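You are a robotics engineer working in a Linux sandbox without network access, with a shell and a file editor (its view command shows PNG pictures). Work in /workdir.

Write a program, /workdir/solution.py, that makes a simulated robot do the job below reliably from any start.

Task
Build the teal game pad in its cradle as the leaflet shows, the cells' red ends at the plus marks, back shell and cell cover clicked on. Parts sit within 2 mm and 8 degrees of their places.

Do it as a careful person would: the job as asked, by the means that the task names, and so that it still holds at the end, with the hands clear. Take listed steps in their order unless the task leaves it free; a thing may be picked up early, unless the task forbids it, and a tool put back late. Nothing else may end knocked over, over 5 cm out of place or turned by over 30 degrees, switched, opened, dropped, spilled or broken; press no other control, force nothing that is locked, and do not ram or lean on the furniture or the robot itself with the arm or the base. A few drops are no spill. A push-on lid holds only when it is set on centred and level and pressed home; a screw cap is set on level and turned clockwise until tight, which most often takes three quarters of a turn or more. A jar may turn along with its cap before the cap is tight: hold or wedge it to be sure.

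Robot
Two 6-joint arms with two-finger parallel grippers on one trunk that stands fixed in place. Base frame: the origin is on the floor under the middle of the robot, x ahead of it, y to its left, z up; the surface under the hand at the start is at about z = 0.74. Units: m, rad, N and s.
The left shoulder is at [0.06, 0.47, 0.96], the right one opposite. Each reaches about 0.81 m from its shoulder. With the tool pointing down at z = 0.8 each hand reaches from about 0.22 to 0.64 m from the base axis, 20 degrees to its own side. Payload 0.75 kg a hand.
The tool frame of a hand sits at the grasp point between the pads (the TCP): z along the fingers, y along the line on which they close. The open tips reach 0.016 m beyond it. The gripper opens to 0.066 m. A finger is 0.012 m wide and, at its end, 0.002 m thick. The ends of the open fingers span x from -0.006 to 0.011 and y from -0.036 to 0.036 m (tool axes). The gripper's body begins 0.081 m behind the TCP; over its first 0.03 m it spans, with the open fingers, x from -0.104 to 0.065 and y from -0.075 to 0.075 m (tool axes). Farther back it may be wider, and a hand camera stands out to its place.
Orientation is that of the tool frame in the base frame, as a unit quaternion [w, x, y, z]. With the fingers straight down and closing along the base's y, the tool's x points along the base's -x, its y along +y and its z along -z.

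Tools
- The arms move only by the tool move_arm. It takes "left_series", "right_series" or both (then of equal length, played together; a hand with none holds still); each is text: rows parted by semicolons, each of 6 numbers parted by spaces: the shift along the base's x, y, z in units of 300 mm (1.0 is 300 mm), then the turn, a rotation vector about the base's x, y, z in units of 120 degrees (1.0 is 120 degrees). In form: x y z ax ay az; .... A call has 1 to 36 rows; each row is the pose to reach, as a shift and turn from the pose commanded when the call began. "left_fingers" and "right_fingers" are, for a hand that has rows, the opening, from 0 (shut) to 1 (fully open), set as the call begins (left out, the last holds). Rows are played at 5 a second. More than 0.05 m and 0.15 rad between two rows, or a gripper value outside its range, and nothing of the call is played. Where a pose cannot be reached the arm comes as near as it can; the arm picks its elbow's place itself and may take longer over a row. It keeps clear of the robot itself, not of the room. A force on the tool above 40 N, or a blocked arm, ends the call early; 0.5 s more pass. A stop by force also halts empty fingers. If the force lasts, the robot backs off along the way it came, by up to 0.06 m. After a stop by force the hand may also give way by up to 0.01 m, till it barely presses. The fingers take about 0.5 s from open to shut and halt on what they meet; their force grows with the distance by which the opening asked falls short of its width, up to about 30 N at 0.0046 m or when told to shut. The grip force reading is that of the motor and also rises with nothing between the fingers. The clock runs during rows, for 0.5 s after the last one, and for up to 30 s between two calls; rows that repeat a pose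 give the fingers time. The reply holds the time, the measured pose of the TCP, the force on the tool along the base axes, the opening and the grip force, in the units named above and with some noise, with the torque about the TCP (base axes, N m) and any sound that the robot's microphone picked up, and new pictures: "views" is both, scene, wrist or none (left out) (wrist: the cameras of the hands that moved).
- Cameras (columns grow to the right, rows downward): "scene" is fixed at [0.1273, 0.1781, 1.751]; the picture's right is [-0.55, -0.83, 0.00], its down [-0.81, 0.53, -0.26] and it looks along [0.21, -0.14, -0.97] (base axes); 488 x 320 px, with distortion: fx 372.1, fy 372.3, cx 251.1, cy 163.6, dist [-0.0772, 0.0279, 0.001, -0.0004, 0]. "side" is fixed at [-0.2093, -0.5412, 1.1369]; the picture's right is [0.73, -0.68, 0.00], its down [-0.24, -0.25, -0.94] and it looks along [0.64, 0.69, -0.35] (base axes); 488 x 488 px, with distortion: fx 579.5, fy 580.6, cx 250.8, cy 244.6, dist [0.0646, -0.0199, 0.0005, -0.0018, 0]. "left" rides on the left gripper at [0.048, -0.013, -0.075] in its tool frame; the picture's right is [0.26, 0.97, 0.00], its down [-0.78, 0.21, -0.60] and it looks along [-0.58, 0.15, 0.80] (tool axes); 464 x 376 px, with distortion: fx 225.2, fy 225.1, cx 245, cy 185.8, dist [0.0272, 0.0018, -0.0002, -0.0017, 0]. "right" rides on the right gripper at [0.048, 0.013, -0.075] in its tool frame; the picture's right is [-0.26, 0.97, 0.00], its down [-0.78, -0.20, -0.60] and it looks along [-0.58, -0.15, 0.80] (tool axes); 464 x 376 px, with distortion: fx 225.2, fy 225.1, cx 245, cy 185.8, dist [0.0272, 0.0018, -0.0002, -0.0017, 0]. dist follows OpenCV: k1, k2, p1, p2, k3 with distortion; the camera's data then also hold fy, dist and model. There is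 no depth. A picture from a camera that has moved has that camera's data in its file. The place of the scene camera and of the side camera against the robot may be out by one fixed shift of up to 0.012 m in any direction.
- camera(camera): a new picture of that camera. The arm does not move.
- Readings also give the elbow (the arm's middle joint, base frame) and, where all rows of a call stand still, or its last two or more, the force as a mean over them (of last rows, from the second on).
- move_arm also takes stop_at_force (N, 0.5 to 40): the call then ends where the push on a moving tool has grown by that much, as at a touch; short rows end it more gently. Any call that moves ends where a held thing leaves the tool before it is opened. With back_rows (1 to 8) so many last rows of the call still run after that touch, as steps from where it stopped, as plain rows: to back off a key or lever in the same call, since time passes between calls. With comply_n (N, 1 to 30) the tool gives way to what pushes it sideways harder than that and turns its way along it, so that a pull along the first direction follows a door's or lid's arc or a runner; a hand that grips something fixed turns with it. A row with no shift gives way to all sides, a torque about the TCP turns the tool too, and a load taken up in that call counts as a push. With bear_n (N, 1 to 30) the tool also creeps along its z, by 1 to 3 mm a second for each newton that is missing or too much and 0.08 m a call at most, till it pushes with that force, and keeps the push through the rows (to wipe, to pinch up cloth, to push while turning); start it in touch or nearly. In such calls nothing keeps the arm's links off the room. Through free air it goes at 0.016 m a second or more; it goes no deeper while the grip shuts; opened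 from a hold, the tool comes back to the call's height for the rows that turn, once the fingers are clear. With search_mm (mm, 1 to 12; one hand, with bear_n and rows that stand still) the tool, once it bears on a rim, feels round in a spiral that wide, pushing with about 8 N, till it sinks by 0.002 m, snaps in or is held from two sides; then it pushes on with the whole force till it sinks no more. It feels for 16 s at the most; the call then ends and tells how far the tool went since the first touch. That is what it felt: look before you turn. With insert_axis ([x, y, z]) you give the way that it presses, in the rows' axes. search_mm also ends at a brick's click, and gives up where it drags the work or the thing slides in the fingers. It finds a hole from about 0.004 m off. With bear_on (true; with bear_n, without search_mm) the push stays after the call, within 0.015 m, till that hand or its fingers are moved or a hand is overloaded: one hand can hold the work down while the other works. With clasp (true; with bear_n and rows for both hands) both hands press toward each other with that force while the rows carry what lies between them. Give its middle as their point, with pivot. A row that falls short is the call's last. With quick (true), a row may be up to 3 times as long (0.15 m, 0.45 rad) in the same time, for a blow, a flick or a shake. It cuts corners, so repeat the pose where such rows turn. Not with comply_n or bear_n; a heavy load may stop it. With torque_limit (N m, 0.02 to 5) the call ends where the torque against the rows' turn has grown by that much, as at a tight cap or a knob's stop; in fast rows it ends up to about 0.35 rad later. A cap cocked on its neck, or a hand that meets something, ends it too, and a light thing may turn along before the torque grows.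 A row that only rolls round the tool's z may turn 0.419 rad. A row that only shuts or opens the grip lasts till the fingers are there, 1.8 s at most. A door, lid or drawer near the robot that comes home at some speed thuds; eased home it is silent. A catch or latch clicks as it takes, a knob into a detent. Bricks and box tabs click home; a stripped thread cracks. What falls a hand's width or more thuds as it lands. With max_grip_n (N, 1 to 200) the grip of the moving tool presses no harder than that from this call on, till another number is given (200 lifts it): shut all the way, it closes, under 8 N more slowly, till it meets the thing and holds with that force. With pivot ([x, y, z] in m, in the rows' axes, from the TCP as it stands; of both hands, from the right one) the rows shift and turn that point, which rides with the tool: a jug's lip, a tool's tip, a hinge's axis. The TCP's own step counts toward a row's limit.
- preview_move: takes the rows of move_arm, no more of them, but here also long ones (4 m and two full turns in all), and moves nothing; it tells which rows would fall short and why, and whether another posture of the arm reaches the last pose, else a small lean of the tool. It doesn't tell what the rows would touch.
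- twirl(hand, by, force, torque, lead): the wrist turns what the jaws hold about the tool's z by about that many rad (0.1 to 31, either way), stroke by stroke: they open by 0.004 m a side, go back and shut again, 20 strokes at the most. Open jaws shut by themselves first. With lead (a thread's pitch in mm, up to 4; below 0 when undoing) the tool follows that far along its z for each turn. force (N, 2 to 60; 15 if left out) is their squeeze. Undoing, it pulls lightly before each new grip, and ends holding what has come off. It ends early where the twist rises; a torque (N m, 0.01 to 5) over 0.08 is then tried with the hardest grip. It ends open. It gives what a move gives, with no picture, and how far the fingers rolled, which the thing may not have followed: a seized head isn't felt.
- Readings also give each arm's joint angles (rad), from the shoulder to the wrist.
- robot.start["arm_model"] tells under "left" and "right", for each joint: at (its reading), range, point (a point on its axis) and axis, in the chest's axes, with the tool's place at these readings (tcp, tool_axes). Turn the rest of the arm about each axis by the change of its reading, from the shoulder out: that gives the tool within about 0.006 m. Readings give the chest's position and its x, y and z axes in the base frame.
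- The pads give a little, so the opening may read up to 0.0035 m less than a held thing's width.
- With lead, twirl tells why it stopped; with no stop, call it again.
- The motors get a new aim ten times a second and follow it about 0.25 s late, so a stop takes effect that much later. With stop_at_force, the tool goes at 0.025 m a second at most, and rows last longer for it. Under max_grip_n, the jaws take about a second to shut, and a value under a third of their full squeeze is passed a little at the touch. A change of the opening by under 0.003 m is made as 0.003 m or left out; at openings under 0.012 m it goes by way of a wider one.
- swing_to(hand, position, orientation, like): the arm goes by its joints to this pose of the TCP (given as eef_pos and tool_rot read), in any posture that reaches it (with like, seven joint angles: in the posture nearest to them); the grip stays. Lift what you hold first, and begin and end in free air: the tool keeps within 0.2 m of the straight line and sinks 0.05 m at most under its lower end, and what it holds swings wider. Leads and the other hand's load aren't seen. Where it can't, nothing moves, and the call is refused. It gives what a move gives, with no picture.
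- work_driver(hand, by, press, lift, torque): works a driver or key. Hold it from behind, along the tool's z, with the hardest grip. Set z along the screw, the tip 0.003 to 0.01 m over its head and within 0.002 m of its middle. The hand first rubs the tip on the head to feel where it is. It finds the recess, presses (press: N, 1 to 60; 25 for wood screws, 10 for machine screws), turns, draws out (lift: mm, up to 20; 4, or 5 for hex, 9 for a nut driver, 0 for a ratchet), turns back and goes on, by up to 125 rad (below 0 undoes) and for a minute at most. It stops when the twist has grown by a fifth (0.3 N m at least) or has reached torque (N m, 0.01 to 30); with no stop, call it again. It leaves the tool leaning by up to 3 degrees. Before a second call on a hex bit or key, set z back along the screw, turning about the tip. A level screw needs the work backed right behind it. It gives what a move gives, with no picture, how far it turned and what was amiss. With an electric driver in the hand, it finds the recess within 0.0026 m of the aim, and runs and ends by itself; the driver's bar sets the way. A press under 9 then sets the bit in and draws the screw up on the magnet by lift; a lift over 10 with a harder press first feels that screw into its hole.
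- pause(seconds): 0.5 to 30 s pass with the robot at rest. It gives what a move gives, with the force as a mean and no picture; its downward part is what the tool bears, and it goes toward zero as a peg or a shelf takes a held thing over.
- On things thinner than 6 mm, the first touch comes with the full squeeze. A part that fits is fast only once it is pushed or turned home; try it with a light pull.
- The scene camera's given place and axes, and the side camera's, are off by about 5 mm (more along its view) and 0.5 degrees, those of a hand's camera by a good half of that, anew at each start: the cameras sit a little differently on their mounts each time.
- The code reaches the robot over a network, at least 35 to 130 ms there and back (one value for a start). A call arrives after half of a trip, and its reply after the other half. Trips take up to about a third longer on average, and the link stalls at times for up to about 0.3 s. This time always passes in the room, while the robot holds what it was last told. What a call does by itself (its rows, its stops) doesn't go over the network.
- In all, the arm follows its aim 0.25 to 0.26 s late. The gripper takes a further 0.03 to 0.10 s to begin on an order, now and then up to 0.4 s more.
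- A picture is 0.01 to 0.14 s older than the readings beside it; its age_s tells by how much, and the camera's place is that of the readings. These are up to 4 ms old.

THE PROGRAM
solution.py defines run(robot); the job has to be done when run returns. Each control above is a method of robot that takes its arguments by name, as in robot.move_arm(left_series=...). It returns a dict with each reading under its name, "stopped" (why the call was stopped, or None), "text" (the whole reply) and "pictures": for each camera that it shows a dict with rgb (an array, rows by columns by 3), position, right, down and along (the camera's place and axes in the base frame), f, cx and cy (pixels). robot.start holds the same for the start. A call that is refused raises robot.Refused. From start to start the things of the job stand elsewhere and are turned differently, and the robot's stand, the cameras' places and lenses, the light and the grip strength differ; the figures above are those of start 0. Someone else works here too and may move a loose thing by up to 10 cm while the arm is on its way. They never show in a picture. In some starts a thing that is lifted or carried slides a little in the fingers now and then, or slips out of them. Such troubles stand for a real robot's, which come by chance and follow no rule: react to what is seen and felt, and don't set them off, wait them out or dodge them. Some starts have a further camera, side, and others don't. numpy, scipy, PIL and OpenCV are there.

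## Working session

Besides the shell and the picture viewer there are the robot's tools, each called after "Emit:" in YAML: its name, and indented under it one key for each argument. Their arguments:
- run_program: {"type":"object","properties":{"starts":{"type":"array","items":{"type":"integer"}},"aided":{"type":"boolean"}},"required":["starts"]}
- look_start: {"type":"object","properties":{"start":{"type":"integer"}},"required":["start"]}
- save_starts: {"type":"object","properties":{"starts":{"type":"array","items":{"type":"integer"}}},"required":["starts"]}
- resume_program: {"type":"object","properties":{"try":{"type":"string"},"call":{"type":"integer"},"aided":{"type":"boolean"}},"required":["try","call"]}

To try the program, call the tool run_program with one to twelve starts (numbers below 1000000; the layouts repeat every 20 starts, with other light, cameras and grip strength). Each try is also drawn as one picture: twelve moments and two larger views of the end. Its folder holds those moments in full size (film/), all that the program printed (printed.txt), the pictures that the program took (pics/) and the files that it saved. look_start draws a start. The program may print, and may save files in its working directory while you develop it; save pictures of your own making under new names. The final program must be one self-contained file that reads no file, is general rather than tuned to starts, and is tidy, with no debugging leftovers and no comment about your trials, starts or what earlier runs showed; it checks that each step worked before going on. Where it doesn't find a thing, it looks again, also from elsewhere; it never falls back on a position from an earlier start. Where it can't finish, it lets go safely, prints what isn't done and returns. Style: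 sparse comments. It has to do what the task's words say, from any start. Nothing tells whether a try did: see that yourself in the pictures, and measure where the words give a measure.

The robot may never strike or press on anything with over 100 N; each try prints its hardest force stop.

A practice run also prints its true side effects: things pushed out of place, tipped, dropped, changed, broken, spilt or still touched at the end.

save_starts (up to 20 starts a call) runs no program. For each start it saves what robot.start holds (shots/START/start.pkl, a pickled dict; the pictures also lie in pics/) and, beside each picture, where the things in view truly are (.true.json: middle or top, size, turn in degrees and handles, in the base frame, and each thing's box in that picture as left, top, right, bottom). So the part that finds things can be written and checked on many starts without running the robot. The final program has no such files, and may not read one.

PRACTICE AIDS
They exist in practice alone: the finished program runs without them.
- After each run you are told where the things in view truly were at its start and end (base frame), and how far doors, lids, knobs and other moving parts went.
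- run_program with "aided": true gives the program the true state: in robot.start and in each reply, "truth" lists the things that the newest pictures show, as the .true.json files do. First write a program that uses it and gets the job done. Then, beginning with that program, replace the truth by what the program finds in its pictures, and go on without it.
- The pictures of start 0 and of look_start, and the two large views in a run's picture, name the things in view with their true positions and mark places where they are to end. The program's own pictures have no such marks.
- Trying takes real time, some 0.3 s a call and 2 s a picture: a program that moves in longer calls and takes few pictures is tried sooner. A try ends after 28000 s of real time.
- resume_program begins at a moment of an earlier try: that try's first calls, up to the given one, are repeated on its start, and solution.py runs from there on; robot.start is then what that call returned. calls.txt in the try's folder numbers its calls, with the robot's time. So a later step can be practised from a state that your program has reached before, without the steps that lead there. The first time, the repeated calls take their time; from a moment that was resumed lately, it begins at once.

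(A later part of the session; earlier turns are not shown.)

```bash
cd /workdir && cat src/c_vision.py src/d_fingers.py src/e_parts.py
```

```text
# ---------------------------------------------------------------- pictures

class Picture:
    """One picture of a hand camera, with the camera's pose in the base frame."""

    def __init__(self, shot):
        self.rgb = np.ascontiguousarray(shot['rgb'])
        self.size = np.array(self.rgb.shape[1::-1])
        self.focal = np.array([shot['f'], shot.get('fy', shot['f'])], float)
        self.centre = np.array([shot['cx'], shot['cy']], float)
        self.dist = np.array(shot.get('dist', np.zeros(5)), float)
        u, _, vt = np.linalg.svd(np.array([shot['right'], shot['down'], shot['along']]).T)
        self.read = pose(np.array(shot['position']) * 1000, u @ vt)
        self.pose = self.read.copy()
        self.smooth = cv2.GaussianBlur(self.rgb.astype(np.float32), (0, 0), 0.7)
        self.tones = 12 * np.sqrt(self.smooth + 12)
        self.masked = np.zeros(self.rgb.shape[:2], np.uint8)

    @cached_property
    def edge_maps(self):
        """For eight directions, how clear an edge across that direction lies near each pixel."""
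        gx, gy = (cv2.Sobel(self.tones, cv2.CV_32F, *order) / 8 for order in ((1, 0), (0, 1)))
        slopes = [np.linalg.norm(gx * np.cos(a) + gy * np.sin(a), axis=2) for a in np.arange(8) * np.pi / 8]
        pure = [np.maximum(slopes[k] - slopes[k - 4], 0).astype(np.float32) for k in range(8)]
        return np.array([cv2.dilate(255 * m / (m + 4), np.ones((3, 3))) for m in pure], np.uint8)

    def project(self, points):
        """Pixels of points given in the camera's frame."""
        k1, k2, p1, p2 = self.dist[:4]
        x, y = (np.clip(points[..., k] / np.maximum(points[..., 2], 1), -3, 3) for k in (0, 1))
        r = x * x + y * y
        gain = 1 + r * (k1 + r * k2)
        return np.stack([x * gain + 2 * p1 * x * y + p2 * (r + 2 * x * x),
                         y * gain + 2 * p2 * x * y + p1 * (r + 2 * y * y)], -1) * self.focal + self.centre

    def pixels(self, points):
        return self.project(carry(inverse(self.pose), points))

    def rays(self, pixels):
        K = np.array([[self.focal[0], 0, self.centre[0]], [0, self.focal[1], self.centre[1]], [0, 0, 1]])
        flat = cv2.undistortPoints(np.asarray(pixels, float).reshape(-1, 1, 2), K, self.dist).reshape(-1, 2)
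        return unit(np.c_[flat, np.ones(len(flat))]) @ self.pose[:3, :3].T

    def on_plane(self, pixels, height):
        rays, eye = self.rays(pixels), self.pose[:3, 3]
        return eye + rays * ((height - eye[2]) / np.minimum(rays[:, 2], -0.05))[:, None]

    def clear(self, pixels, margin=3):
        """Which pixels lie in the picture and beside the fingers."""
        inside = ((pixels >= margin) & (pixels < self.size - margin - 1)).all(-1)
        at = np.clip(pixels + 0.5, 0, self.size - 1).astype(int)
        return inside & (self.masked[at[..., 1], at[..., 0]] == 0)


def sample(image, pixels):
    flat = pixels.reshape(-1, pixels.shape[-2], 2).astype(np.float32)
    values = cv2.remap(image, flat, None, cv2.INTER_LINEAR, borderMode=cv2.BORDER_REPLICATE)
    return values.reshape(pixels.shape[:-1] + image.shape[2:])


def visible_edges(picture, shape, T, others=()):
    """Indices of the shape's edge points that the picture shows; poses are in the camera's frame."""
    k = shape.facing(inverse(T)[:3, 3])
    k = k[picture.clear(picture.project(carry(T, shape.points[k])))]
    for other, U in others:
        back = inverse(U)
        k = k[~other.hides(carry(back @ T, shape.points[k] + 0.45 * shape.free[k]), back[:3, 3])]
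    return k


def distinct_edges(picture, shape, T, k):
    """Drops the creases that run so close to another edge that the picture cannot part them."""
    _, uv, normals = edge_frames(picture, T, shape.points[k], shape.tangents[k])
    way = inverse(T)[:3, 3] - shape.points[k]
    crease = ((way * shape.first[k]).sum(1) > 0) == ((way * shape.second[k]).sum(1) > 0)
    a, b = cKDTree(uv).query_pairs(4.5, output_type='ndarray').T
    a, b = np.r_[a, b], np.r_[b, a]
    apart = abs(((uv[a] - uv[b]) * normals[a]).sum(1))
    crowded = (apart > 0.5) & (apart < 3.5) & (abs((normals[a] * normals[b]).sum(1)) > 0.9) & crease[a]
    crowded &= abs(((shape.points[k[a]] - shape.points[k[b]]) * unit(shape.first + shape.second)[k[a]]).sum(1)) > 0.4
    return np.delete(k, a[crowded])


def edge_frames(picture, T, points, tangents):
    """Camera-frame points, their pixels and the edges' normals in the picture."""
    P = carry(T, points)
    uv = picture.project(P)
    along = unit(picture.project(P + 0.1 * tangents @ T[:3, :3].T) - uv)
    return P, uv, along[:, ::-1] * (1, -1)


def nearest_edges(picture, uv, normals, spread):
    """For each pixel the offset along its normal to the likeliest edge, and that edge's strength."""
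    reach = np.ceil(2.2 * spread + 1.5)
    t = np.arange(-reach, reach + 0.25, 0.5)
    line = uv[:, None] + normals[:, None] * t[:, None]
    side = normals[:, None, ::-1] * (1, -1)
    profile = sum(sample(picture.tones, line + k * side) for k in (-1.2, 0, 1.2)) / 3
    slope = np.linalg.norm(profile[:, 2:] - profile[:, :-2], axis=2)
    left, mid, right = slope[:, :-2], slope[:, 1:-1], slope[:, 2:]
    peaks = (mid >= left) & (mid > right) & picture.clear(line[:, 2:-2], 1)
    worth = peaks * mid ** 2 / (mid ** 2 + 6 ** 2) * mid ** 0.3 * np.exp(-0.5 * (t[2:-2] / spread) ** 2)
    rows, best = np.arange(len(uv)), worth.argmax(1)
    a, b, c = left[rows, best], mid[rows, best], right[rows, best]
    offset = t[2:-2][best] + 0.25 * (a - c) / np.minimum(a - 2 * b + c, -1e-6)
    found = worth[rows, best] > 0
    return np.where(found, offset, 0), b * found


def pixel_motion(picture, T, P, normals):
    """How far a nudge of T moves the points P along their normals, in pixels."""
    across = normals * picture.focal / P[:, 2:]
    by_point = np.c_[across, -(across * P[:, :2]).sum(1) / P[:, 2]]
    return np.c_[by_point, np.cross(P - T[:3, 3], by_point)]


def edge_equations(picture, T, points, tangents, spread):
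    """Residuals in pixels, their weights, and their derivatives by a nudge of T."""
    P, uv, normals = edge_frames(picture, T, points, tangents)
    offset, strength = nearest_edges(picture, uv, normals, spread)
    return offset, strength ** 2 / (strength ** 2 + 5 ** 2), pixel_motion(picture, T, P, normals)


@dataclass
class Sighting:
    """A pose fitted in one picture, with its information matrix and the share of edges that bear it out."""
    picture: Picture
    pose: np.ndarray
    information: np.ndarray
    support: float
    count: int
    score: float = 0.0

    def __post_init__(self):
        self.camera = self.picture.pose.copy()


def doubt(across, height, tilt, yaw):
    """An information matrix from standard deviations in mm and degrees."""
    return np.diag(np.r_[across, across, height, np.radians([tilt, tilt, yaw])] ** -2.0)


def both(R):
    return np.kron(np.eye(2), R)


def fit(picture, shape, start, prior, spreads=(4, 2.5, 1.5, 1, 0.8), others=(), mean=None):
    """Moves the shape from its start till its edges lie on the picture's; all poses are in the base frame."""
    back = inverse(picture.pose)
    axes = both(back[:3, :3])
    T, mean, prior = back @ start, back @ (start if mean is None else mean), axes @ prior @ axes.T
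    others = [(other, back @ U) for other, U in others]
    for index, spread in enumerate(spreads):
        if index % 2 == 0:
            k = distinct_edges(picture, shape, T, visible_edges(picture, shape, T, others))
            if len(k) < 12:
                return Sighting(picture, start, np.zeros((6, 6)), 0.0, 0)
            k = k[::len(k) // 600 + 1]
        for _ in range(2):
            offset, weight, J = edge_equations(picture, T, shape.points[k], shape.tangents[k], spread)
            step, pull = np.zeros(6), prior @ difference(mean, T)
            for _ in range(3):
                w = weight / (1 + ((offset - J @ step) / (0.6 * spread + 0.1)) ** 2) ** 2
                H = J.T @ (J * w[:, None])
                step = np.linalg.solve(H + prior, J.T @ (w * offset) + pull)
            T = nudged(T, step)
    support = (weight * np.exp(-0.5 * ((offset - J @ step) / 0.7) ** 2)).mean()
    return Sighting(picture, picture.pose @ T, axes.T @ H @ axes, support, len(k))


def sweep(picture, shape, T, radius, others=()):
    """The level shift of T within the radius at which its edges best meet the picture's: (merit, pose)."""
    back = inverse(picture.pose)
    k = visible_edges(picture, shape, back @ T, [(other, back @ U) for other, U in others])
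    if len(k) < 12:
        return 0.0, T
    k = k[::len(k) // 120 + 1]
    P, uv, normals = edge_frames(picture, back @ T, shape.points[k], shape.tangents[k])
    motion = np.stack([picture.project(P + back[:3, axis]) - uv for axis in (0, 1)])
    pitch = 1.5 / np.linalg.norm(motion, axis=2).mean()
    line = np.arange(-(radius // pitch), radius // pitch + 1) * pitch
    shifts = np.stack(np.meshgrid(line, line), -1).reshape(-1, 2)
    shifts = shifts[np.linalg.norm(shifts, axis=1) <= radius]
    at = np.clip(uv + 0.5 + np.tensordot(shifts, motion, 1), 0, picture.size - 1).astype(int)
    direction = np.round(np.arctan2(normals[:, 1], normals[:, 0]) * 8 / np.pi).astype(int) % 8
    column, row = at[..., 0], at[..., 1]
    merit = np.where(picture.masked[row, column], 50, picture.edge_maps[direction, row, column]).mean(1) / 255
    merit *= 1 - 0.08 * (shifts ** 2).sum(1) / max(radius, 1) ** 2
    best = merit.argmax()
    return merit[best], shifted(T, np.r_[shifts[best], 0])


# ---------------------------------------------------------------- fingers

TIP = np.array([3.9, 0.0, 16.5])


def finger_section(z):
    """The corners of the +y finger's cross section at this z of the tool, with the fingers shut."""
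    back = TIP[2] - z
    return np.array([(x, y, z) for x in (8.8 + 0.199 * back, -1 - 0.365 * back) for y in (0.102 * back - 0.12, 1.92 + 0.442 * back)])


FINGER_PIECES = [np.vstack([finger_section(16.5), finger_section(-40)]),
                 np.array([(x, y, z) for x, z in ((20, -39), (25.5, -45), (25, -53), (19.5, -60), (19.5, -76), (-30, -68),
                                                  (-21.6, -40)) for y in (1.7 - 0.102 * z, 27.5 - 0.15 * (z + 39))])]


def finger_skin():
    rows = []
    for z in (16.5, 15, 13, 11, 8, 5, 1, -4, -10, -18, -28, -40):
        near_in, near_out, far_in, far_out = finger_section(z)
        rows += [np.linspace(near_in, far_in, 5), np.linspace(near_out, far_out, 5)]
    return np.vstack(rows)


def box_skin(low, high):
    return np.array(list(itertools.product(*(np.linspace(a, b, int((b - a) / 25) + 2) for a, b in zip(low, high)))))


FINGER_SKIN = finger_skin()
BODY = np.vstack([box_skin((-35, -75, -111), (35, 75, -81)), box_skin((-104, -30, -130), (-60, 30, -85)),
                  box_skin((35, -35, -111), (68, 35, -78)), box_skin((-35, -40, -200), (35, 40, -200))[::2]])


def on_fingers(points, gap):
    """Points of the +y finger, on both fingers at this opening."""
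    return np.stack([(points + Y * gap / 2) * (1, side, 1) for side in (1, -1)])


def mask_fingers(picture, mount, gap):
    picture.masked[:] = 0
    for piece in FINGER_PIECES:
        for corners in on_fingers(piece, gap):
            points = carry(inverse(mount), (corners[:, None] + corners).reshape(-1, 3) / 2)
            points[:, 2] = np.maximum(points[:, 2], 0.5 * np.linalg.norm(points[:, :2], axis=1))
            hull = cv2.convexHull(np.round(picture.project(points) * 8).astype(np.int32))
            cv2.fillConvexPoly(picture.masked, hull, 1, shift=3)
    picture.masked = cv2.dilate(picture.masked, cv2.getStructuringElement(cv2.MORPH_ELLIPSE, (5, 5)))


def measure_mount(pictures, nominal):
    """The camera's pose on the hand, from the outline that the open fingers keep through all the pictures."""
    near_in, near_out, far_in, _ = finger_section(16.5)
    base = finger_section(-38)
    lines = [(near_out, base[1], 16), (near_in, far_in, 6), (far_in, base[2], 18)]
    points = np.vstack([a + np.outer(np.linspace(0, 1, n + 3)[2:-1], b - a) for a, b, n in lines])
    ahead = points + np.vstack([np.tile(unit(b - a), (n, 1)) for a, b, n in lines])
    points, ahead = (on_fingers(p, FULL_GAP).reshape(-1, 3) for p in (points, ahead))
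    inner = np.repeat(on_fingers(finger_section(0).mean(0), FULL_GAP), len(points) // 2, 0)
    picture = pictures[0]
    image = np.percentile([p.smooth.mean(2) for p in pictures], 65, axis=0).astype(np.float32)
    T = mean = inverse(nominal)
    prior = doubt(3, 3, 0.35, 0.35) * 0.1
    for spread in (14, 9, 6, 4, 2.5, 1.5, 1.5, 1.5):
        P, uv, normals = edge_frames(picture, T, points, ahead - points)
        normals *= np.sign(((uv - picture.project(carry(T, inner))) * normals).sum(1))[:, None]
        t = np.arange(-2.5 * spread - 2, 2.5 * spread + 2.1, 0.5)
        profile = sample(image, uv[:, None] + normals[:, None] * t[:, None])
        rise = profile[:, 2:] - profile[:, :-2]
        worth = rise * np.exp(-0.5 * (t[1:-1] / spread / 1.5) ** 2) / (profile[:, :-2] + 20) ** (spread > 2)
        best = np.clip(worth.argmax(1), 1, len(t) - 4)
        a, b, c = (rise[np.arange(len(uv)), best + k] for k in (-1, 0, 1))
        offset = t[best + 1] + np.clip(0.25 * (a - c) / np.minimum(a - 2 * b + c, -1e-6), -0.5, 0.5)
        J, step = pixel_motion(picture, T, P, normals), np.zeros(6)
        for _ in range(4):
            w = (b > 2) * picture.clear(uv) / (1 + ((offset - J @ step) / (0.5 * spread)) ** 2)
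            step = np.linalg.solve(J.T @ (J * w[:, None]) + prior, J.T @ (w * offset) + prior @ difference(mean, T))
        T = nudged(T, step)
    return inverse(T)


# ---------------------------------------------------------------- parts

ROUND = 24
KEY_HOLES = {'pink': (-57.5, 0), 'orange': (-43, 14.5), 'purple': (-28.5, 0), 'white': (-43, -14.5)}
OUTLINE, HOLLOW = rect(176, 60, corner=16.5), rect(170.8, 54.8, corner=13.9)


@dataclass
class Grip:
    """Two faces to pinch: the point between them, the line across, and how far the tips should pass the point."""
    centre: tuple
    across: np.ndarray
    width: float
    reach: float
    cost: float = 0.0


@dataclass(eq=False)
class Kind:
    """A kind of part; it looks the same after a 1/turns turn about its z."""
    name: str
    shape: Shape
    turns: int = 1
    grips: tuple = ()
    squeeze: float = 20.0

    @cached_property
    def symmetries(self):
        return np.array([turned(Z, 360 * k / self.turns) for k in range(self.turns)])

    @cached_property
    def grasps(self):
        """Tool poses in the part's frame, with their widths and costs."""
        found = []
        for grip, sign in itertools.product(self.grips, (1, -1)):
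            across = sign * grip.across
            fingers = on_fingers(FINGER_SKIN, grip.width + 2.4).reshape(-1, 3)
            for R, back in itertools.product(about(across, np.radians(np.arange(0, 360, 6))), (0, 0.3, 0.6, 0.9)):
                R = np.c_[np.cross(across, R @ -Z), across, R @ -Z]
                G = pose(grip.centre - R @ (TIP - Z * grip.reach * (1 - back)), R)
                if not self.shape.inside(carry(G, fingers + Z * 0.8)).any():
                    found.append((G, grip.width, grip.cost + 1.5 * back + 2 * back ** 2))
        return [np.array(column) for column in zip(*found)]


def front_shell():
    holes = [disc(12.4, *at) for at in KEY_HOLES.values()] + [plus(28.6, 10.3, 43)]
    holes += [rect(11.7, 7.7, x, -10) for x in (-12, 12)]
    wall = np.vstack([[(-57.1, 30)], np.roll(OUTLINE, -7, 0), [(57.1, 30), (57.1, 27.4)],
                      np.roll(HOLLOW, -7, 0)[::-1], [(-57.1, 27.4)]])
    prisms = [Prism(OUTLINE, -2.4, 0, 'teal', holes), Prism(OUTLINE, 0, 1.8, 'teal', [HOLLOW]),
              Prism(wall, 1.8, 10.5, 'teal'), Prism(rect(69.8, 2.6, 0, 28.7), 1.8, 10.5, 'teal'),
              Prism(rect(6, 6, -43), 0, 11.3, 'teal'), Prism(rect(6, 6, 0, -10), 0, 11.3, 'teal')]
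    for side in (-1, 1):
        prisms += [Prism(disc(19, 74.5 * side), 0, 6.6, 'teal', [disc(14.4, 74.5 * side)]),
                   Prism(disc(7.6, 16 * side, 19.5), 0, 12.9, 'teal'), Prism(disc(3.6, 16 * side, 19.5), 12.9, 18.9, 'teal')]
    return Kind('front shell', Shape(*prisms, spacing=1.5))


def round_key(colour):
    shape = Shape(Prism(disc(11.1), 0, 6, colour), Prism(disc(15.1), 6, 7.1, colour), Prism(disc(10.9), 7.1, 14.5, colour))
    return Kind(colour + ' key', shape, ROUND, (Grip((0, 0, 12), Y, 10.9, 3), Grip((0, 0, 2.4), Y, 11.1, 2.4, 1)))


def contact_pad(name, outline, dots, turns, grips):
    prisms = [Prism(disc(4.9, *at), 2.9, 3.9, 'black') for at in dots]
    return Kind(name, Shape(Prism(outline, 0, 3.9, 'pad', [rect(6.6, 6.6)]), *prisms), turns, grips, 10)


def circuit_board():
    prisms = [Prism(rect(126, 48, corner=3.5), 0, 1.6, 'green', [disc(4.8, x, 19.5) for x in (-16, 16)]),
              Prism(rect(56.2, 37.6, 0, -3.25), 1.6, 3.7, 'holder'),
              Prism(rect(14.4, 14.4, -46.1), 1.6, 2.6, 'black'), Prism(rect(15.6, 17.8, 52.1), 1.6, 4.2, 'steel')]
    for side in (-1, 1):
        prisms += [Prism(rect(2.4, 37.6, 26.9 * side, -3.25), 1.6, 12.85, 'holder'),
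                   Prism(plus(9.5, 2.6, 35.1, 8.8 * side - 3.25), 0.6, 1.6, 'holder')]
        prisms += [Prism(rect(5.9, 2.4, 18 * side, 17.6 * k - 3.25), 3.7, 10.5, 'holder') for k in (-1, 0, 1)]
    grips = [Grip((0, y, 9), X, 56.2, 4, cost) for y, cost in ((-3.25, 0), (-11, 0.7), (4.5, 0.7))]
    grips += [Grip((x, -3.25, 8.5), Y, 37.6, 4, 3) for x in (-22.5, 22.5)]
    return Kind('board', Shape(*prisms, spacing=1.5), 1, grips)


FRONT = front_shell()
CRADLE = Kind('cradle', Shape(Prism(rect(200, 84), -14.5, -10, 'wood'), *[
    Prism(rect(24, 70, x), -10, 2, 'wood') for x in (-80, 80)], spacing=4))
KEYS = {colour: round_key(colour) for colour in KEY_HOLES}
MENU = Kind('menu key', Shape(Prism(rect(10.8, 6.7), 0, 5.2, 'grey'), Prism(rect(14.1, 10.05), 5.2, 6.4, 'grey'),
                              Prism(rect(11.3, 7.35), 6.4, 13.5, 'grey')), 2,
            (Grip((0, 0, 11.2), Y, 7.35, 3), Grip((0, 0, 11.2), X, 11.3, 3), Grip((0, 0, 2), Y, 6.7, 2, 1), Grip((0, 0, 2), X, 10.8, 2, 1)))
CROSS = Kind('cross key', Shape(Prism(plus(27.2, 9), 0, 7.4, 'black', drawn='none'), Prism(disc(34.1), 7.4, 8.6, 'black'),
                                Prism(disc(25.6), 8.6, 16, 'black'), Prism(rect(5.95, 5.95), 16, 18.8, 'black')), 4,
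             [Grip((0, 0, 13.6), spin(Z * a) @ Y, 25.6, 3) for a in np.arange(6) * np.pi / 12] + [Grip((0, 0, 3), Y, 27.2, 3, 1)])
MOTOR = Kind('motor', Shape(Prism(disc(13.6), 0, 17, 'steel'), Prism(disc(3), 17, 18.3, 'steel', drawn='none'),
                            Prism(disc(12.5), 18.3, 23.9, 'brass')), ROUND, (Grip((0, 0, 15), Y, 13.6, 4), Grip((0, 0, 8), Y, 13.6, 4, 1)))
SHOULDER = Kind('shoulder key', Shape(Prism(rect(31.7, 6.9, 0, 3.1), 0, 14.2, 'black'), Prism(rect(21.4, 3.7, 0, -2.2), 1.8, 8.2, 'black'),
                                      Prism(rect(26.6, 1.7, 0, -4.9), 0, 8.2, 'black')), 1,
                (Grip((0, 4, 11), X, 31.7, 4), Grip((0, 3.1, 12), Y, 6.9, 2.6, 1.5)))
SQUARE = contact_pad('square pad', rect(42, 42, corner=10.4), [(14.5, 0), (0, 14.5), (-14.5, 0), (0, -14.5)], 4,
                     (Grip((0, 0, 2.2), Y, 42, 2.4),))
NARROW = contact_pad('narrow pad', rect(38, 15.1, corner=4.4), [(12, 0), (-12, 0)], 2,
                     (Grip((0, 0, 2.2), Y, 15.1, 3), Grip((0, 0, 2.2), X, 38, 3, 1)))
BOARD = circuit_board()
CELL = Kind('cell', Shape(Prism(disc(14.15), -24.3, 15, 'yellow'), Prism(disc(14.15), 15, 24.3, 'red'),
                          Prism(disc(5), 24.3, 25.3, 'steel', drawn='none')), ROUND,
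            [Grip((0, 0, z), Y, 14.15, 3, abs(z) / 8) for z in (0, -5, 5)])
BACK = Kind('back shell', Shape(Prism(OUTLINE, 0, 21.6, 'teal', [HOLLOW]),
                                Prism(OUTLINE, 21.6, 24, 'teal', [rect(57.6, 43.6)], 'top'), spacing=1.5), 2,
            [Grip((x, 0, 19), Y, 60, 6, abs(x) / 20) for x in (0, -20, 20)] + [Grip((58.4, y, 22), X, 59.2, 5, 3) for y in (0, -8, 8)])
COVER = Kind('cover', Shape(Prism(rect(56.6, 42.6), 0, 2.2, 'black', drawn='none'),
                            Prism(rect(63, 49, corner=4.6), 2.2, 9.3, 'black'), spacing=1.5), 2,
             [Grip((x, 0, 7), Y, 49, 3, abs(x) / 8) for x in (0, -10, 10)])


@dataclass(eq=False)
class Step:
    """A part's seat in the front shell's frame, and how far it slides in."""
    kind: Kind
    seat: np.ndarray
    stroke: float


STEPS = [*(Step(KEYS[colour], pose((*at, -6)), 6) for colour, at in KEY_HOLES.items()),
         *(Step(MENU, pose((x, -10, -5.2)), 5.2) for x in (-12, 12)), Step(CROSS, pose((43, 0, -7.4)), 7.4),
         *(Step(MOTOR, pose((x, 0, 0)), 6.6) for x in (-74.5, 74.5)),
         *(Step(SHOULDER, pose((x, 30.9, 0)), 10.5) for x in (-46, 46)),
         Step(SQUARE, pose((-43, 0, 8.5)), 4.5), Step(SQUARE, pose((43, 0, 8.5)), 3), Step(NARROW, pose((0, -10, 8.5)), 4.5),
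         Step(BOARD, pose((0, 0, 12.9)), 6),
         *(Step(CELL, turned(Y, 90, (-0.5, y, 23.7)), 8) for y in (5.55, -12.05)),
         Step(BACK, pose((0, 0, 10.5)), 3), Step(COVER, pose((0, 0, 32.3)), 2.2)]


@dataclass(eq=False)
class Thing:
    kind: Kind
    pose: np.ndarray
    step: Step = None

    @property
    def middle(self):
        return carry(self.pose, self.kind.shape.middle)
```

```bash
cd /workdir && cat src/f_calibration.py src/g_planning.py dev/rec.py dev/x1.py dev/eng.py
```

```text
# ---------------------------------------------------------------- calibration

def trust(sighting):
    """The sighting's information, less what the play of the arm and the bias of edges take away."""
    lever = np.eye(6)
    lever[:3, 3:] = np.cross(np.eye(3), sighting.pose[:3, 3] - sighting.camera[:3, 3]).T
    play = lever @ np.diag([0.5] * 3 + [0.0025] * 3) ** 2 @ lever.T + np.diag([0, 0, 0, 0.012, 0.012, 0.003]) ** 2
    return np.linalg.solve(np.eye(6) + sighting.information @ play, sighting.information)


def seen_pose(sighting):
    """Where the sighting puts the thing under the present calibration."""
    picture = sighting.picture
    return picture.arm.tool_at(picture.q) @ picture.arm.mount @ inverse(sighting.camera) @ sighting.pose


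def calibrate(arms, landmarks):
    """Finds the joints' zero errors from landmarks, each (expected pose, its information, sightings)."""
    poses = [expected for expected, _, _ in landmarks]
    size = 6 * (len(arms) + len(landmarks))
    stiffness = np.array([25, 12, 12, 45, 45, 45.0]) ** -2 * 1e6
    for turn in range(6):
        H, g = np.zeros((size, size)), np.zeros(size)
        for index, arm in enumerate(arms):
            own = np.arange(6) + 6 * index
            H[own, own], g[own] = stiffness, -stiffness * arm.errors
        for index, (expected, prior, sightings) in enumerate(landmarks):
            own = np.arange(6) + 6 * (len(arms) + index)
            H[np.ix_(own, own)] += prior
            g[own] += prior @ difference(expected, poses[index])
            for sighting in sightings:
                arm, q, seen = sighting.picture.arm, sighting.picture.q, seen_pose(sighting)
                riding = inverse(arm.tool_at(q)) @ seen
                by_joint = np.array([difference(T @ riding, seen) for T in arm.tool_at(q + 1e-5 * np.eye(6))]).T * 1e5
                J, miss, W = np.c_[-by_joint, np.eye(6)], difference(seen, poses[index]), trust(sighting)
                W = W / (1 + (turn > 1) * (miss @ W @ miss) / 20)
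                used = np.r_[np.arange(6) + 6 * arms.index(arm), own]
                H[np.ix_(used, used)] += J.T @ W @ J
                g[used] += J.T @ W @ miss
        step = np.linalg.solve(H, g).reshape(-1, 6)
        for arm, change in zip(arms, step):
            arm.errors = arm.errors + change
        poses = [nudged(T, change) for T, change in zip(poses, step[len(arms):])]
    return poses


# ---------------------------------------------------------------- planning

class Relief:
    """The heights of the known things round a spot, a cell to the millimetre."""
    HALF = 230
    MARGINS = ((0, 0.2, 12), (1, 0.5, 2.5), (2, 0.8, 1.2), (3, 1.1, 0.6), (5, 1.4, 0.3))

    def __init__(self, things, spot):
        self.origin = spot[:2] - self.HALF
        self.heights = np.full((2 * self.HALF,) * 2, TABLE, np.float32)
        for thing in things:
            points = carry(thing.pose, thing.kind.shape.skin[0])
            np.maximum.at(self.heights, self.cells(points), points[:, 2].astype(np.float32))
        self.widened = {}

    def cells(self, points):
        at = np.clip(points[..., :2] - self.origin, 0, 2 * self.HALF - 1).astype(int)
        return at[..., 0], at[..., 1]

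    def above(self, points, radius):
        """How far the points lie above the highest thing within the radius."""
        if radius not in self.widened:
            form = cv2.MORPH_ELLIPSE if radius < 8 else cv2.MORPH_RECT
            self.widened[radius] = cv2.dilate(self.heights, cv2.getStructuringElement(form, (2 * radius + 1,) * 2))
        return points[..., 2] - self.widened[radius][self.cells(points)]

    def crowding(self, tools, widths, stroke):
        """A cost for each tool pose that grows as the hand comes near things."""
        cost = np.zeros(len(tools))
        for width in np.unique(widths):
            same = widths == width
            hand = np.vstack([on_fingers(FINGER_SKIN, min(gap, FULL_GAP)).reshape(-1, 3) for gap in (width, width + stroke)])
            points = carry_all(tools[same], hand)
            for radius, margin, price in self.MARGINS:
                cost[same] += price * np.clip(margin - self.above(points, radius).min(1), 0, 3 if radius == 0 else 1)
        room = self.above(carry_all(tools, BODY), 16).min(1)
        return cost + np.where(room < 6, np.inf, 6 * np.exp(-np.maximum(room, 0) / 10))


def strain(arm, tools):
    """A cost for each tool pose that grows toward the limits of the arm."""
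    q = arm.joints_for(tools)
    spare = np.minimum(q - LOWEST, HIGHEST - q)
    cost = (np.array([2, 2, 4, 2, 3, 4]) * np.exp(-np.maximum(spare, 0) / (0.1, 0.04, 0.12, 0.2, 0.12, 0.12))).sum(-1)
    hand = carry_all(tools, np.vstack([BODY[::3], TIP]))
    near_trunk = np.linalg.norm(hand[..., :2] - arm.shoulder[:2], axis=-1).min(1) < 165
    return np.where((spare < (0.05, 0.01, 0.02, 0.1, 0.05, 0.1)).any(-1) | near_trunk, np.inf, cost)


def grasp_costs(arm, kind, T, relief, stroke):
    """For each grasp of the part at T its least cost among the part's symmetries, and the tool's pose for that."""
    grasps, widths, _ = kind.grasps
    tools = T @ kind.symmetries[:, None] @ grasps
    cost = np.full(tools.shape[:2], np.inf)
    lean = np.degrees(np.arccos(np.clip(-tools[..., 2, 2], -1, 1)))
    k = np.nonzero(lean < 56)
    if len(k[0]):
        sight = np.degrees(np.arccos(-tools[k][:, 2, :3] @ unit(TIP - arm.mount[:3, 3])))
        tilt = np.degrees(np.arcsin(np.clip(tools[k][:, 2, 1], -1, 1)))
        cost[k] = (lean[k] / 28) ** 2 + (np.maximum(sight - 22, 0) / 22) ** 2 + (tilt / 15) ** 2
        cost[k] += np.maximum(strain(arm, tools[k]), strain(arm, lifted(tools[k], 65)))
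    k = np.nonzero(cost < 25)
    if len(k[0]):
        cost[k] += relief.crowding(tools[k], widths[k[1]], stroke)
    cost[cost >= 25] = np.inf
    best = cost.argmin(0), np.arange(len(grasps))
    return cost[best], tools[best]


@dataclass
class Transfer:
    """One grasp that takes a thing from where it lies to a goal."""
    cost: float
    arm: Arm
    thing: Thing
    width: float
    pick: np.ndarray
    put: np.ndarray
    goal: np.ndarray
    grasp: np.ndarray


PICK_STROKE, RELEASE_STROKE = 11.0, 3.5


def best_transfer(arms, things, thing, goal):
    others = [other for other in things if other is not thing]
    here, there = Relief(others, thing.middle), Relief(others, goal[:3, 3])
    grasps, widths, costs = thing.kind.grasps
    options = []
    for arm in arms:
        first, picks = grasp_costs(arm, thing.kind, thing.pose, here, PICK_STROKE)
        second, puts = grasp_costs(arm, thing.kind, goal, there, RELEASE_STROKE)
        total = costs + first + 1.5 * second
        k = total.argmin()
        options.append(Transfer(total[k], arm, thing, widths[k], picks[k], puts[k], goal, grasps[k]))
    return min(options, key=lambda option: option.cost)


import os, pickle, time
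_T0 = time.time()
_CALLS = [0]
def trace(*a):
    with open('trace.txt', 'a') as f:
        with np.printoptions(precision=2, suppress=True, linewidth=200):
            print(f'[{_CALLS[0]}]', *[round(float(x), 2) if isinstance(x, (float, np.floating)) else x for x in a], file=f)
def dump(**k):
    with open('log.pkl', 'ab') as f: pickle.dump(dict(call=_CALLS[0], **k), f)
def record(arm, path, free):
    dump(what='follow', side=arm.side, path=np.array(path), free=free, q=arm.q, aim=arm.aim, drift=arm.drift.copy(), seen=arm.picture is not None, errors=arm.errors.copy(), force=arm.force)
def slim(r):
    r = {k: v for k, v in r.items() if k not in ('text',)}
    if r.get('pictures'): r['pictures'] = {n: {k: v for k, v in p.items() if k != 'rgb'} for n, p in r['pictures'].items()}
    return r
class Recorder:
    def __init__(self, robot):
        self.robot, self.start, self.Refused = robot, robot.start, robot.Refused
        dump(what='start', reply=slim(robot.start))
    def __getattr__(self, name):
        def call(**k):
            r = getattr(self.robot, name)(**k); _CALLS[0] += 1
            dump(what='call', name=name, args=k, reply=slim(r))
            extra = {k: v for k, v in r.items() if 'sound' in k or 'heard' in k or 'search' in k or 'felt' in k}
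            if extra: trace(extra)
            return r
        return call
def shown(sighting, thing, why=''):
    dump(what='sight', side=sighting.picture.arm.side, kind=thing.kind.name, camera=sighting.camera, pose=sighting.pose, support=sighting.support, count=sighting.count, why=why, mount=sighting.picture.arm.mount, gap=sighting.picture.gap)


SHELL={0:(.432,.14),1:(.475,.002),2:(.49,.063),3:(.486,-.038),4:(.479,.012),5:(.481,.003),6:(.365,-.008),7:(.489,-.012),8:(.425,-.046),9:(.423,.096),10:(.535,.052),11:(.419,.054),12:(.477,.017),13:(.523,.066),14:(.519,.06),15:(.424,.09),16:(.49,.07),17:(.442,.104),18:(.487,.009),19:(.478,-.052)}
def truth_things(truth):
    out=[]
    for t in truth:
        n=t['name'];c=np.array(t['centre'])*1000
        k=next((KEYS[c_] for c_ in KEYS if c_ in n and 'round' in n),None) or next((v for w,v in dict(menu=MENU,cross=CROSS,motor=MOTOR,shoulder=SHOULDER,square=SQUARE,narrow=NARROW,cell=CELL,board=BOARD).items() if w in n),None)
        if k is None: continue
        T=turned(Z,t['yaw'],c)@turned(Y,90) if k is CELL else turned(Z,t['yaw'],c)@pose(-k.shape.middle)
        out.append(Thing(k,T))
    return out

def home(arm): return aimed((270,-330*arm.sign,960))

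class B:
    def sight(self,picture,thing,prior,radius=0.,spreads=(3,2,1.5,1,.8,.8),why=''):
        others=[(o.kind.shape,o.pose) for o in self.things if o is not thing and o.kind is not CRADLE and np.linalg.norm(o.middle-thing.middle)<o.kind.shape.radius+thing.kind.shape.radius+20]
        T=sweep(picture,thing.kind.shape,thing.pose,radius,others)[1] if radius else thing.pose
        g=fit(picture,thing.kind.shape,T,prior,spreads,others,thing.pose);shown(g,thing,why)
        return g
    def setup(self,robot,s):
        self.arms=arms=[Arm(robot,k) for k in('left','right')]
        for a in arms: a.swing(a.joints_for(home(a)))
        S=turned(Z,-90,np.r_[np.array(SHELL[s%20])*1000,754.3]);S0=S;seen=[];V=[]
        def find(p,first):
            nonlocal S
            p.pose=p.arm.tool_at(p.q)@p.arm.mount
            n=sum(g.picture.arm is p.arm for g in seen)
            m,T=max((sweep(p,FRONT.shape,lifted(S,dz)@turned(Z,a),35 if n<2 else 12) for a in((-6,-3,0,3,6) if n<3 else(0,)) for dz in((-10,0,10) if n<1 else(0,))),key=lambda a:a[0])
            g=fit(p,FRONT.shape,T,doubt(30,30,10,10),(6,4,3,2,1.5,1,.8,.8));trace('shell',p.arm.side,m,g.support,g.count)
            if g.support>.45 and g.count>150:
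                seen.append(g);S,=calibrate(arms,[(S0,doubt(30,1,.1,2),seen)])
        for a in arms:
            y=-a.sign;P=[]
            for x,yy,lean in ((270,330,-15),(420,330,-10),(520,250,10),(480,60,0),(380,90,-10),(270,90,-15)):
                a.travel(aimed((x,y*yy,925),0,lean),look=True);P.append(a.picture)
            a.mount=measure_mount(P,a.nominal_mount);V+=P
            for p in P: mask_fingers(p,a.mount,66)
            c=S[:3,3];radial=np.degrees(np.arctan2(*(c-a.shoulder)[1::-1]))
            for roll,lean,side,dist in ((50,10,0,210),(165,10,15,180),(100,0,-20,150),(-20,-15,-15,140),(-85,0,20,170),(-160,20,0,150)):
                for extra in range(0,40,3):
                    R=spin(Z*np.radians(radial))@spin(-Y*np.radians(lean+extra))@spin(X*np.radians(side))@spin(Z*np.radians(roll))@DOWN
                    T=pose(c-R@(unit([-.36,.1*y,.93])*dist+a.mount[:3,3]),R)
                    if strain(a,T[None])[0]<2.5: break
                else: continue
                T=lifted(T,max(0,-a.headroom(T)))
                a.travel(T,look=True);find(a.picture,0);V.append(a.picture)
            a.travel(home(a))
        trace('calib',S[:3,3],heading(S),[a.errors*1000 for a in arms])
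        self.front=Thing(FRONT,S,True);self.things=[self.front,Thing(CRADLE,S,True)]+truth_things(robot.start['truth'])
        for p in V: p.pose=p.arm.tool_at(p.q)@p.arm.mount
        E=turned(Z,-90,S[:3,3]*(1,1,0)+(125,0,741.5))
        m,T=max((sweep(p,BACK.shape,E@turned(Z,a),80) for p in (V[3],V[4],V[-9],V[-8]) for a in range(-20,21,5)),key=lambda a:a[0]);trace('back',m,T[:3,3],heading(T))
        self.things.append(Thing(BACK,T))
    def move_assembly(self,base,T):
        D=T@inverse(base.pose)
        for o in self.things:
            if o.step: o.pose=D@o.pose
    def watch_load(self,arm,loose=1.):
        thing=arm.load;thing.pose=arm.tool@arm.hold;A=both(arm.tool[:3,:3])
        g=self.sight(arm.picture,thing,A@np.diag(np.r_[loose,.5,loose,np.radians([.6,1.5*loose,.6])]**-2.)@A.T,why='held')
        trace('  held',g.support,g.count,A.T@difference(g.pose,thing.pose)*[1,1,1,57,57,57])
        if g.support>.35: thing.pose=g.pose;arm.hold=inverse(arm.tool)@g.pose
    def pick(self,plan):
        arm,thing=plan.arm,plan.thing;thing.pose=plan.pick@inverse(plan.grasp);k=thing.kind
        prior=doubt(8,1.5,10 if k is BOARD else .7,.1 if k.turns==ROUND and k is not CELL else 8)
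        top=carry(thing.pose,k.shape.corners)[:,2].max()-carry(plan.pick,TIP)[2]
        arm.travel(lifted(plan.pick,top+28),opening=plan.width+PICK_STROKE+3,look=True,max_grip_n=k.squeeze)
        for h,rad in((top+7,10),(0,2),(None,0)):
            g=self.sight(arm.picture,thing,prior,rad,why='pick');trace('  see',g.support,g.count,difference(g.pose,thing.pose)*[1,1,1,57,57,57])
            if g.support>.35 and g.count>25: thing.pose=g.pose
            elif rad>5: return False
            if h is not None: arm.go(lifted(thing.pose@plan.grasp,h),look=True,opening=plan.width+PICK_STROKE)
        for _ in range(2):
            miss=both(arm.tool[:3,:3]).T@difference(thing.pose@plan.grasp,arm.tool);trace('  miss',miss*[1,1,1,57,57,57])
            if (abs(miss[:3])<(1.5,1.5,1)).all(): break
            arm.go(thing.pose@plan.grasp,1,look=True)
        arm.stay(6,opening=0);trace('  gap',arm.gap,plan.width,arm.reply[arm.side+'_grasp_force'])
        miss=both(arm.tool[:3,:3]).T@difference(thing.pose@plan.grasp,arm.tool)
        arm.hold=nudged(inverse(plan.grasp),miss*[1,0,1,0,1,0]);arm.load=thing
        arm.go(lifted(arm.tool,25),8,look=True);self.watch_load(arm)
        if arm.gap<plan.width-4.5: arm.load=None;return False
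        return True
    def place(self,plan,step):
        arm,thing=plan.arm,plan.thing
        base=next((o for o in self.things if o.step and o.kind is {CELL:BOARD,COVER:BACK}.get(step.kind,FRONT)),self.front)
        seat=inverse(self.front.pose)@plan.put@inverse(plan.grasp)
        goal=lambda:self.front.pose@seat
        tool=lambda h:lifted(goal()@inverse(arm.hold),h)
        def look(rad=0):
            self.watch_load(arm,.5)
            g=self.sight(arm.picture,base,doubt(3,2,.3,1),rad,why='base');trace('  base',g.support,g.count,difference(g.pose,base.pose)*[1,1,1,57,57,57])
            if g.support>.35: self.move_assembly(base,g.pose)
            e=both(self.front.pose[:3,:3]).T@difference(thing.pose,goal());trace('  ERR',e*[1,1,1,57,57,57],arm.force);return e
        arm.travel(tool(step.stroke+22),look=True);look(5)
        if arm.gap<plan.width-4.5: arm.load=None;trace('LOST');return False
        arm.go(tool(step.stroke+8),4,look=True);look()
        for tries in range(5):
            if tries: arm.go(tool(step.stroke+4),3,free=False)
            arm.go(tool(step.stroke+1.5),1.5,look=True);e=look()
            for _ in range(2):
                if np.hypot(*e[:2])<.6: break
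                arm.go(tool(step.stroke+1.5),.5,look=True);e=look()
            if tries<4:
                arm.go(tool(-1.5),1.,free=False,look=True,rest=2);e=look()
                trace('PUSH',step.kind.name,tries,e[:3])
                if e[2]>1.5 and tries==0:
                    arm.go(tool(-5),1.5,free=False,look=True,rest=2);e=look();trace('PUSH more',e[:3])
            else:
                arm.stay(3,bear_n=4,search_mm=3,insert_axis=[0,0,-1],look=True);arm.lose_aim();e=look();trace('SEARCH',e[:3],arm.reply['text'][:300])
            if e[2]<1.5: break
        arm.stay(4,opening=arm.gap+RELEASE_STROKE+2);arm.load=None
        arm.go(lifted(arm.tool,30),5,look=True,free=False);thing.step=step
        g=self.sight(arm.picture,base,doubt(3,2,.3,1),why='base')
        if g.support>.35: self.move_assembly(base,g.pose)
        g=self.sight(arm.picture,thing,doubt(2,2,3,.1 if thing.kind.turns==ROUND else 5),2,why='check');thing.pose=g.pose
        trace('DONE',step.kind.name,g.support,both(self.front.pose[:3,:3]).T@difference(thing.pose,goal())*[1,1,1,57,57,57]);return True

def run(robot):
    s=int(os.getcwd().split('start')[-1].split('_')[0]);robot=Recorder(robot);b=B();b.setup(robot,s);last=None
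    for step in STEPS[:14]:
        c=[t for t in b.things if t.kind is step.kind and t.step is None]
        if not c: continue
        plan=min((best_transfer(b.arms,b.things,t,b.front.pose@step.seat) for t in c),key=lambda o:o.cost)
        trace('STEP',step.kind.name,plan.arm.side,plan.cost,angle(plan.put[:3,2],-Z))
        if plan.cost>14: continue
        if last and last is not plan.arm: last.travel(home(last))
        last=plan.arm
        if b.pick(plan): b.place(plan,step)
        else: trace('PICK FAILED');plan.arm.stay(3,opening=40)
    last.travel(home(last));print('real',round(time.time()-_T0),'sim',last.reply['clock'])
import sys,glob,pickle,json,time
for _f in sorted(glob.glob('/workdir/src/*.py')):
    exec(compile(open(_f).read(),_f,'exec'))
def trace(*a): pass
def record(*a): pass
def shown(*a): pass
np.set_printoptions(precision=2,suppress=True,linewidth=200)
def getviews(run):
    out=[]
    for l in pickle.load(open(f'/workdir/runs/{run}/log.pkl','rb')):
        if l['tag']=='view':
            p=Picture(l['r']['pictures'][l['side']]);p.side=l['side'];p.r=l['r'];p.cmd=l['cmd'];p.run=run;p.gap=l['r'][l['side']+'_finger_gap']*1000;out.append(p)
    return out
def loadpic(path):
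    c=json.load(open(path.replace('.png','.json')));c['rgb']=cv2.imread(path)[:,:,::-1].copy();return Picture(c)
def draw(p,items,s=3,box=None,gam=0.7,col=(0,0,255),rot=True):
    im=(255*(p.rgb[:,:,::-1]/255.)**gam).astype(np.uint8)
    x0,y0,x1,y1=[int(v) for v in box] if box is not None else (0,0,*p.size)
    M=np.array([[s,0,-s*x0+(s-1)/2],[0,s,-s*y0+(s-1)/2]],float)
    im=cv2.warpAffine(im,M,(int((x1-x0)*s),int((y1-y0)*s)),flags=cv2.INTER_CUBIC)
    for it in items:
        if isinstance(it,tuple):
            sh,T=it[:2];k=visible_edges(p,sh,T,it[2] if len(it)>2 else ());uv=p.project(carry(T,sh.points[k]))
        else: uv=it
        for u in uv@M[:,:2].T+M[:,2]:
            if 0<=u[0]<im.shape[1]-1 and 0<=u[1]<im.shape[0]-1: im[int(u[1]):int(u[1])+2,int(u[0]):int(u[0])+2]=col
    return im[::-1,::-1].copy() if rot else im
def tile(ims,cols,out='/workdir/tmp/a.png'):
    H=max(i.shape[0] for i in ims);W=max(i.shape[1] for i in ims)
    ims=[cv2.copyMakeBorder(i,0,H-i.shape[0],0,W-i.shape[1],0) for i in ims]
    while len(ims)%cols: ims.append(ims[0]*0)
    cv2.imwrite(out,np.vstack([np.hstack(ims[i:i+cols]) for i in range(0,len(ims),cols)]))
def label(im,t): cv2.putText(im,str(t),(3,14),0,0.5,(0,255,255),1);return im
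def darkmask(p):
    s=cv2.GaussianBlur(p.rgb.astype(np.float32),(0,0),1.2);mx=s.max(2);mn=s.min(2)
    m=((mx<np.percentile(mx,90)*0.5)&(mx-mn<0.3*mx+4)).astype(np.uint8)
    m=cv2.morphologyEx(m,cv2.MORPH_OPEN,np.ones((7,7)));p.masked=cv2.dilate(m,np.ones((7,7)))
def simplefit(p,sh,T,spreads=(5,3,2,1.3,1,0.8),others=(),sig=(30,30,30,.2,.2,.2)):
    T0=T;I=np.diag(1/np.array(sig,float)**2)
    for sp in spreads:
        k=visible_edges(p,sh,T,others)
        if len(k)<8: return T,0,0
        for it in range(3):
            r,w,J=edge_equations(p,T,sh.points[k],sh.tangents[k],sp)
            d=np.zeros(6);e=difference(T0,T)
            for _ in range(3):
                W=w/(1+((r-J@d)/(0.6*sp))**2)**2
                d=np.linalg.solve(J.T@(J*W[:,None])+I,J.T@(W*r)+I@e)
            T=nudged(T,d)
    return T,float((w*(abs(r)<0.7)).mean()),len(k)
_Shape=Shape
_memo={'rec':None,'play':None}
def _along(self,a,b):
    if _memo['play'] is not None: n=next(_memo['play'])
    else:
        n=max(1,round(np.linalg.norm(b-a)/self.spacing))
        if _memo['rec'] is not None: _memo['rec'].append(n)
    return a+(b-a)*((np.arange(n)+0.5)/n)[:,None]
Shape._along=_along
def parjac(mk,par,free):
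    _memo['rec']=[];sh=mk(par);cnt=_memo['rec'];_memo['rec']=None;D=[]
    for f in free:
        for e in (0.004,-0.004):
            try:
                q=dict(par);q[f]+=e;_memo['play']=iter(cnt);s2=mk(q);d=(s2.all_points-sh.all_points)[sh.kept]/e;break
            except (StopIteration,ValueError): pass
            finally: _memo['play']=None
        D.append(d)
    return sh,np.stack(D,-1) if D else np.zeros(sh.points.shape+(0,))
def fitpar(mk,par,free,obs,spreads,verbose=True,sig=1.0):
    """obs: list of [picture,T,(prior mean T, info 6x6) or None, others]"""
    par=dict(par)
    for sp in spreads:
        sh,D=parjac(mk,par,free);n=len(free);H=np.eye(n)/sig**2*30;g=np.zeros(n);keep=[];scs=[]
        for o in obs:
            p,T=o[0],o[1];k=visible_edges(p,sh,T,o[3] if len(o)>3 else ());k=distinct_edges(p,sh,T,k) if len(k) else k
            if len(k)<10: keep.append(None);continue
            r,w,J=edge_equations(p,T,sh.points[k],sh.tangents[k],sp)
            Jp=np.einsum('ni,nik->nk',J[:,:3]@T[:3,:3],D[k]);W=w/(1+(r/(0.7*sp))**2)**2
            A=J.T@(J*W[:,None])+np.diag([.01]*3+[30]*3);b=J.T@(W*r)
            if len(o)>2 and o[2] is not None: A=A+o[2][1];b=b+o[2][1]@difference(o[2][0],T)
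            B=J.T@(Jp*W[:,None]);Ai=np.linalg.inv(A)
            H+=Jp.T@(Jp*W[:,None])-B.T@Ai@B;g+=Jp.T@(W*r)-B.T@Ai@b;keep.append((Ai,b,B));scs.append((w*(abs(r)<.6)).mean())
        d=np.linalg.solve(H,g)
        for f,x in zip(free,d): par[f]=round(float(par[f]+x),3)
        for o,kp in zip(obs,keep):
            if kp: o[1]=nudged(o[1],kp[0]@(kp[1]-kp[2]@d))
        if verbose: print(sp,round(np.mean(scs),3),round(abs(d).max(),2) if n else 0,end=' | ')
    print('\n',par);print('sd',{f:round(float(x),2) for f,x in zip(free,np.sqrt(np.diag(np.linalg.inv(H))))})
    return par
class _R: pass
def loadrun(run):
    L=pickle.load(open(f'/workdir/runs/{run}/log.pkl','rb'));r=_R();r.start=L[0]['r']
    arms={k:Arm(r,k) for k in ('left','right')};out=[]
    for l in L:
        p=arms[l['side']].note(l['r'])
        if p is not None: p.tag=l['tag'];p.l=l;p.side=l['side'];p.run=run;out.append(p)
    return arms,out
def ticks(im,s,box,step=20):
    for x in range(int(box[0])//step*step,int(box[2]),step):
        X_=int((x-box[0])*s+(s-1)/2);cv2.line(im,(X_,0),(X_,6),(0,255,255));cv2.putText(im,str(x),(X_-10,18),0,.35,(0,255,255))
    for y in range(int(box[1])//step*step,int(box[3]),step):
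        Y_=int((y-box[1])*s+(s-1)/2);cv2.line(im,(0,Y_),(6,Y_),(0,255,255));cv2.putText(im,str(y),(8,Y_+4),0,.35,(0,255,255))
    return im
```

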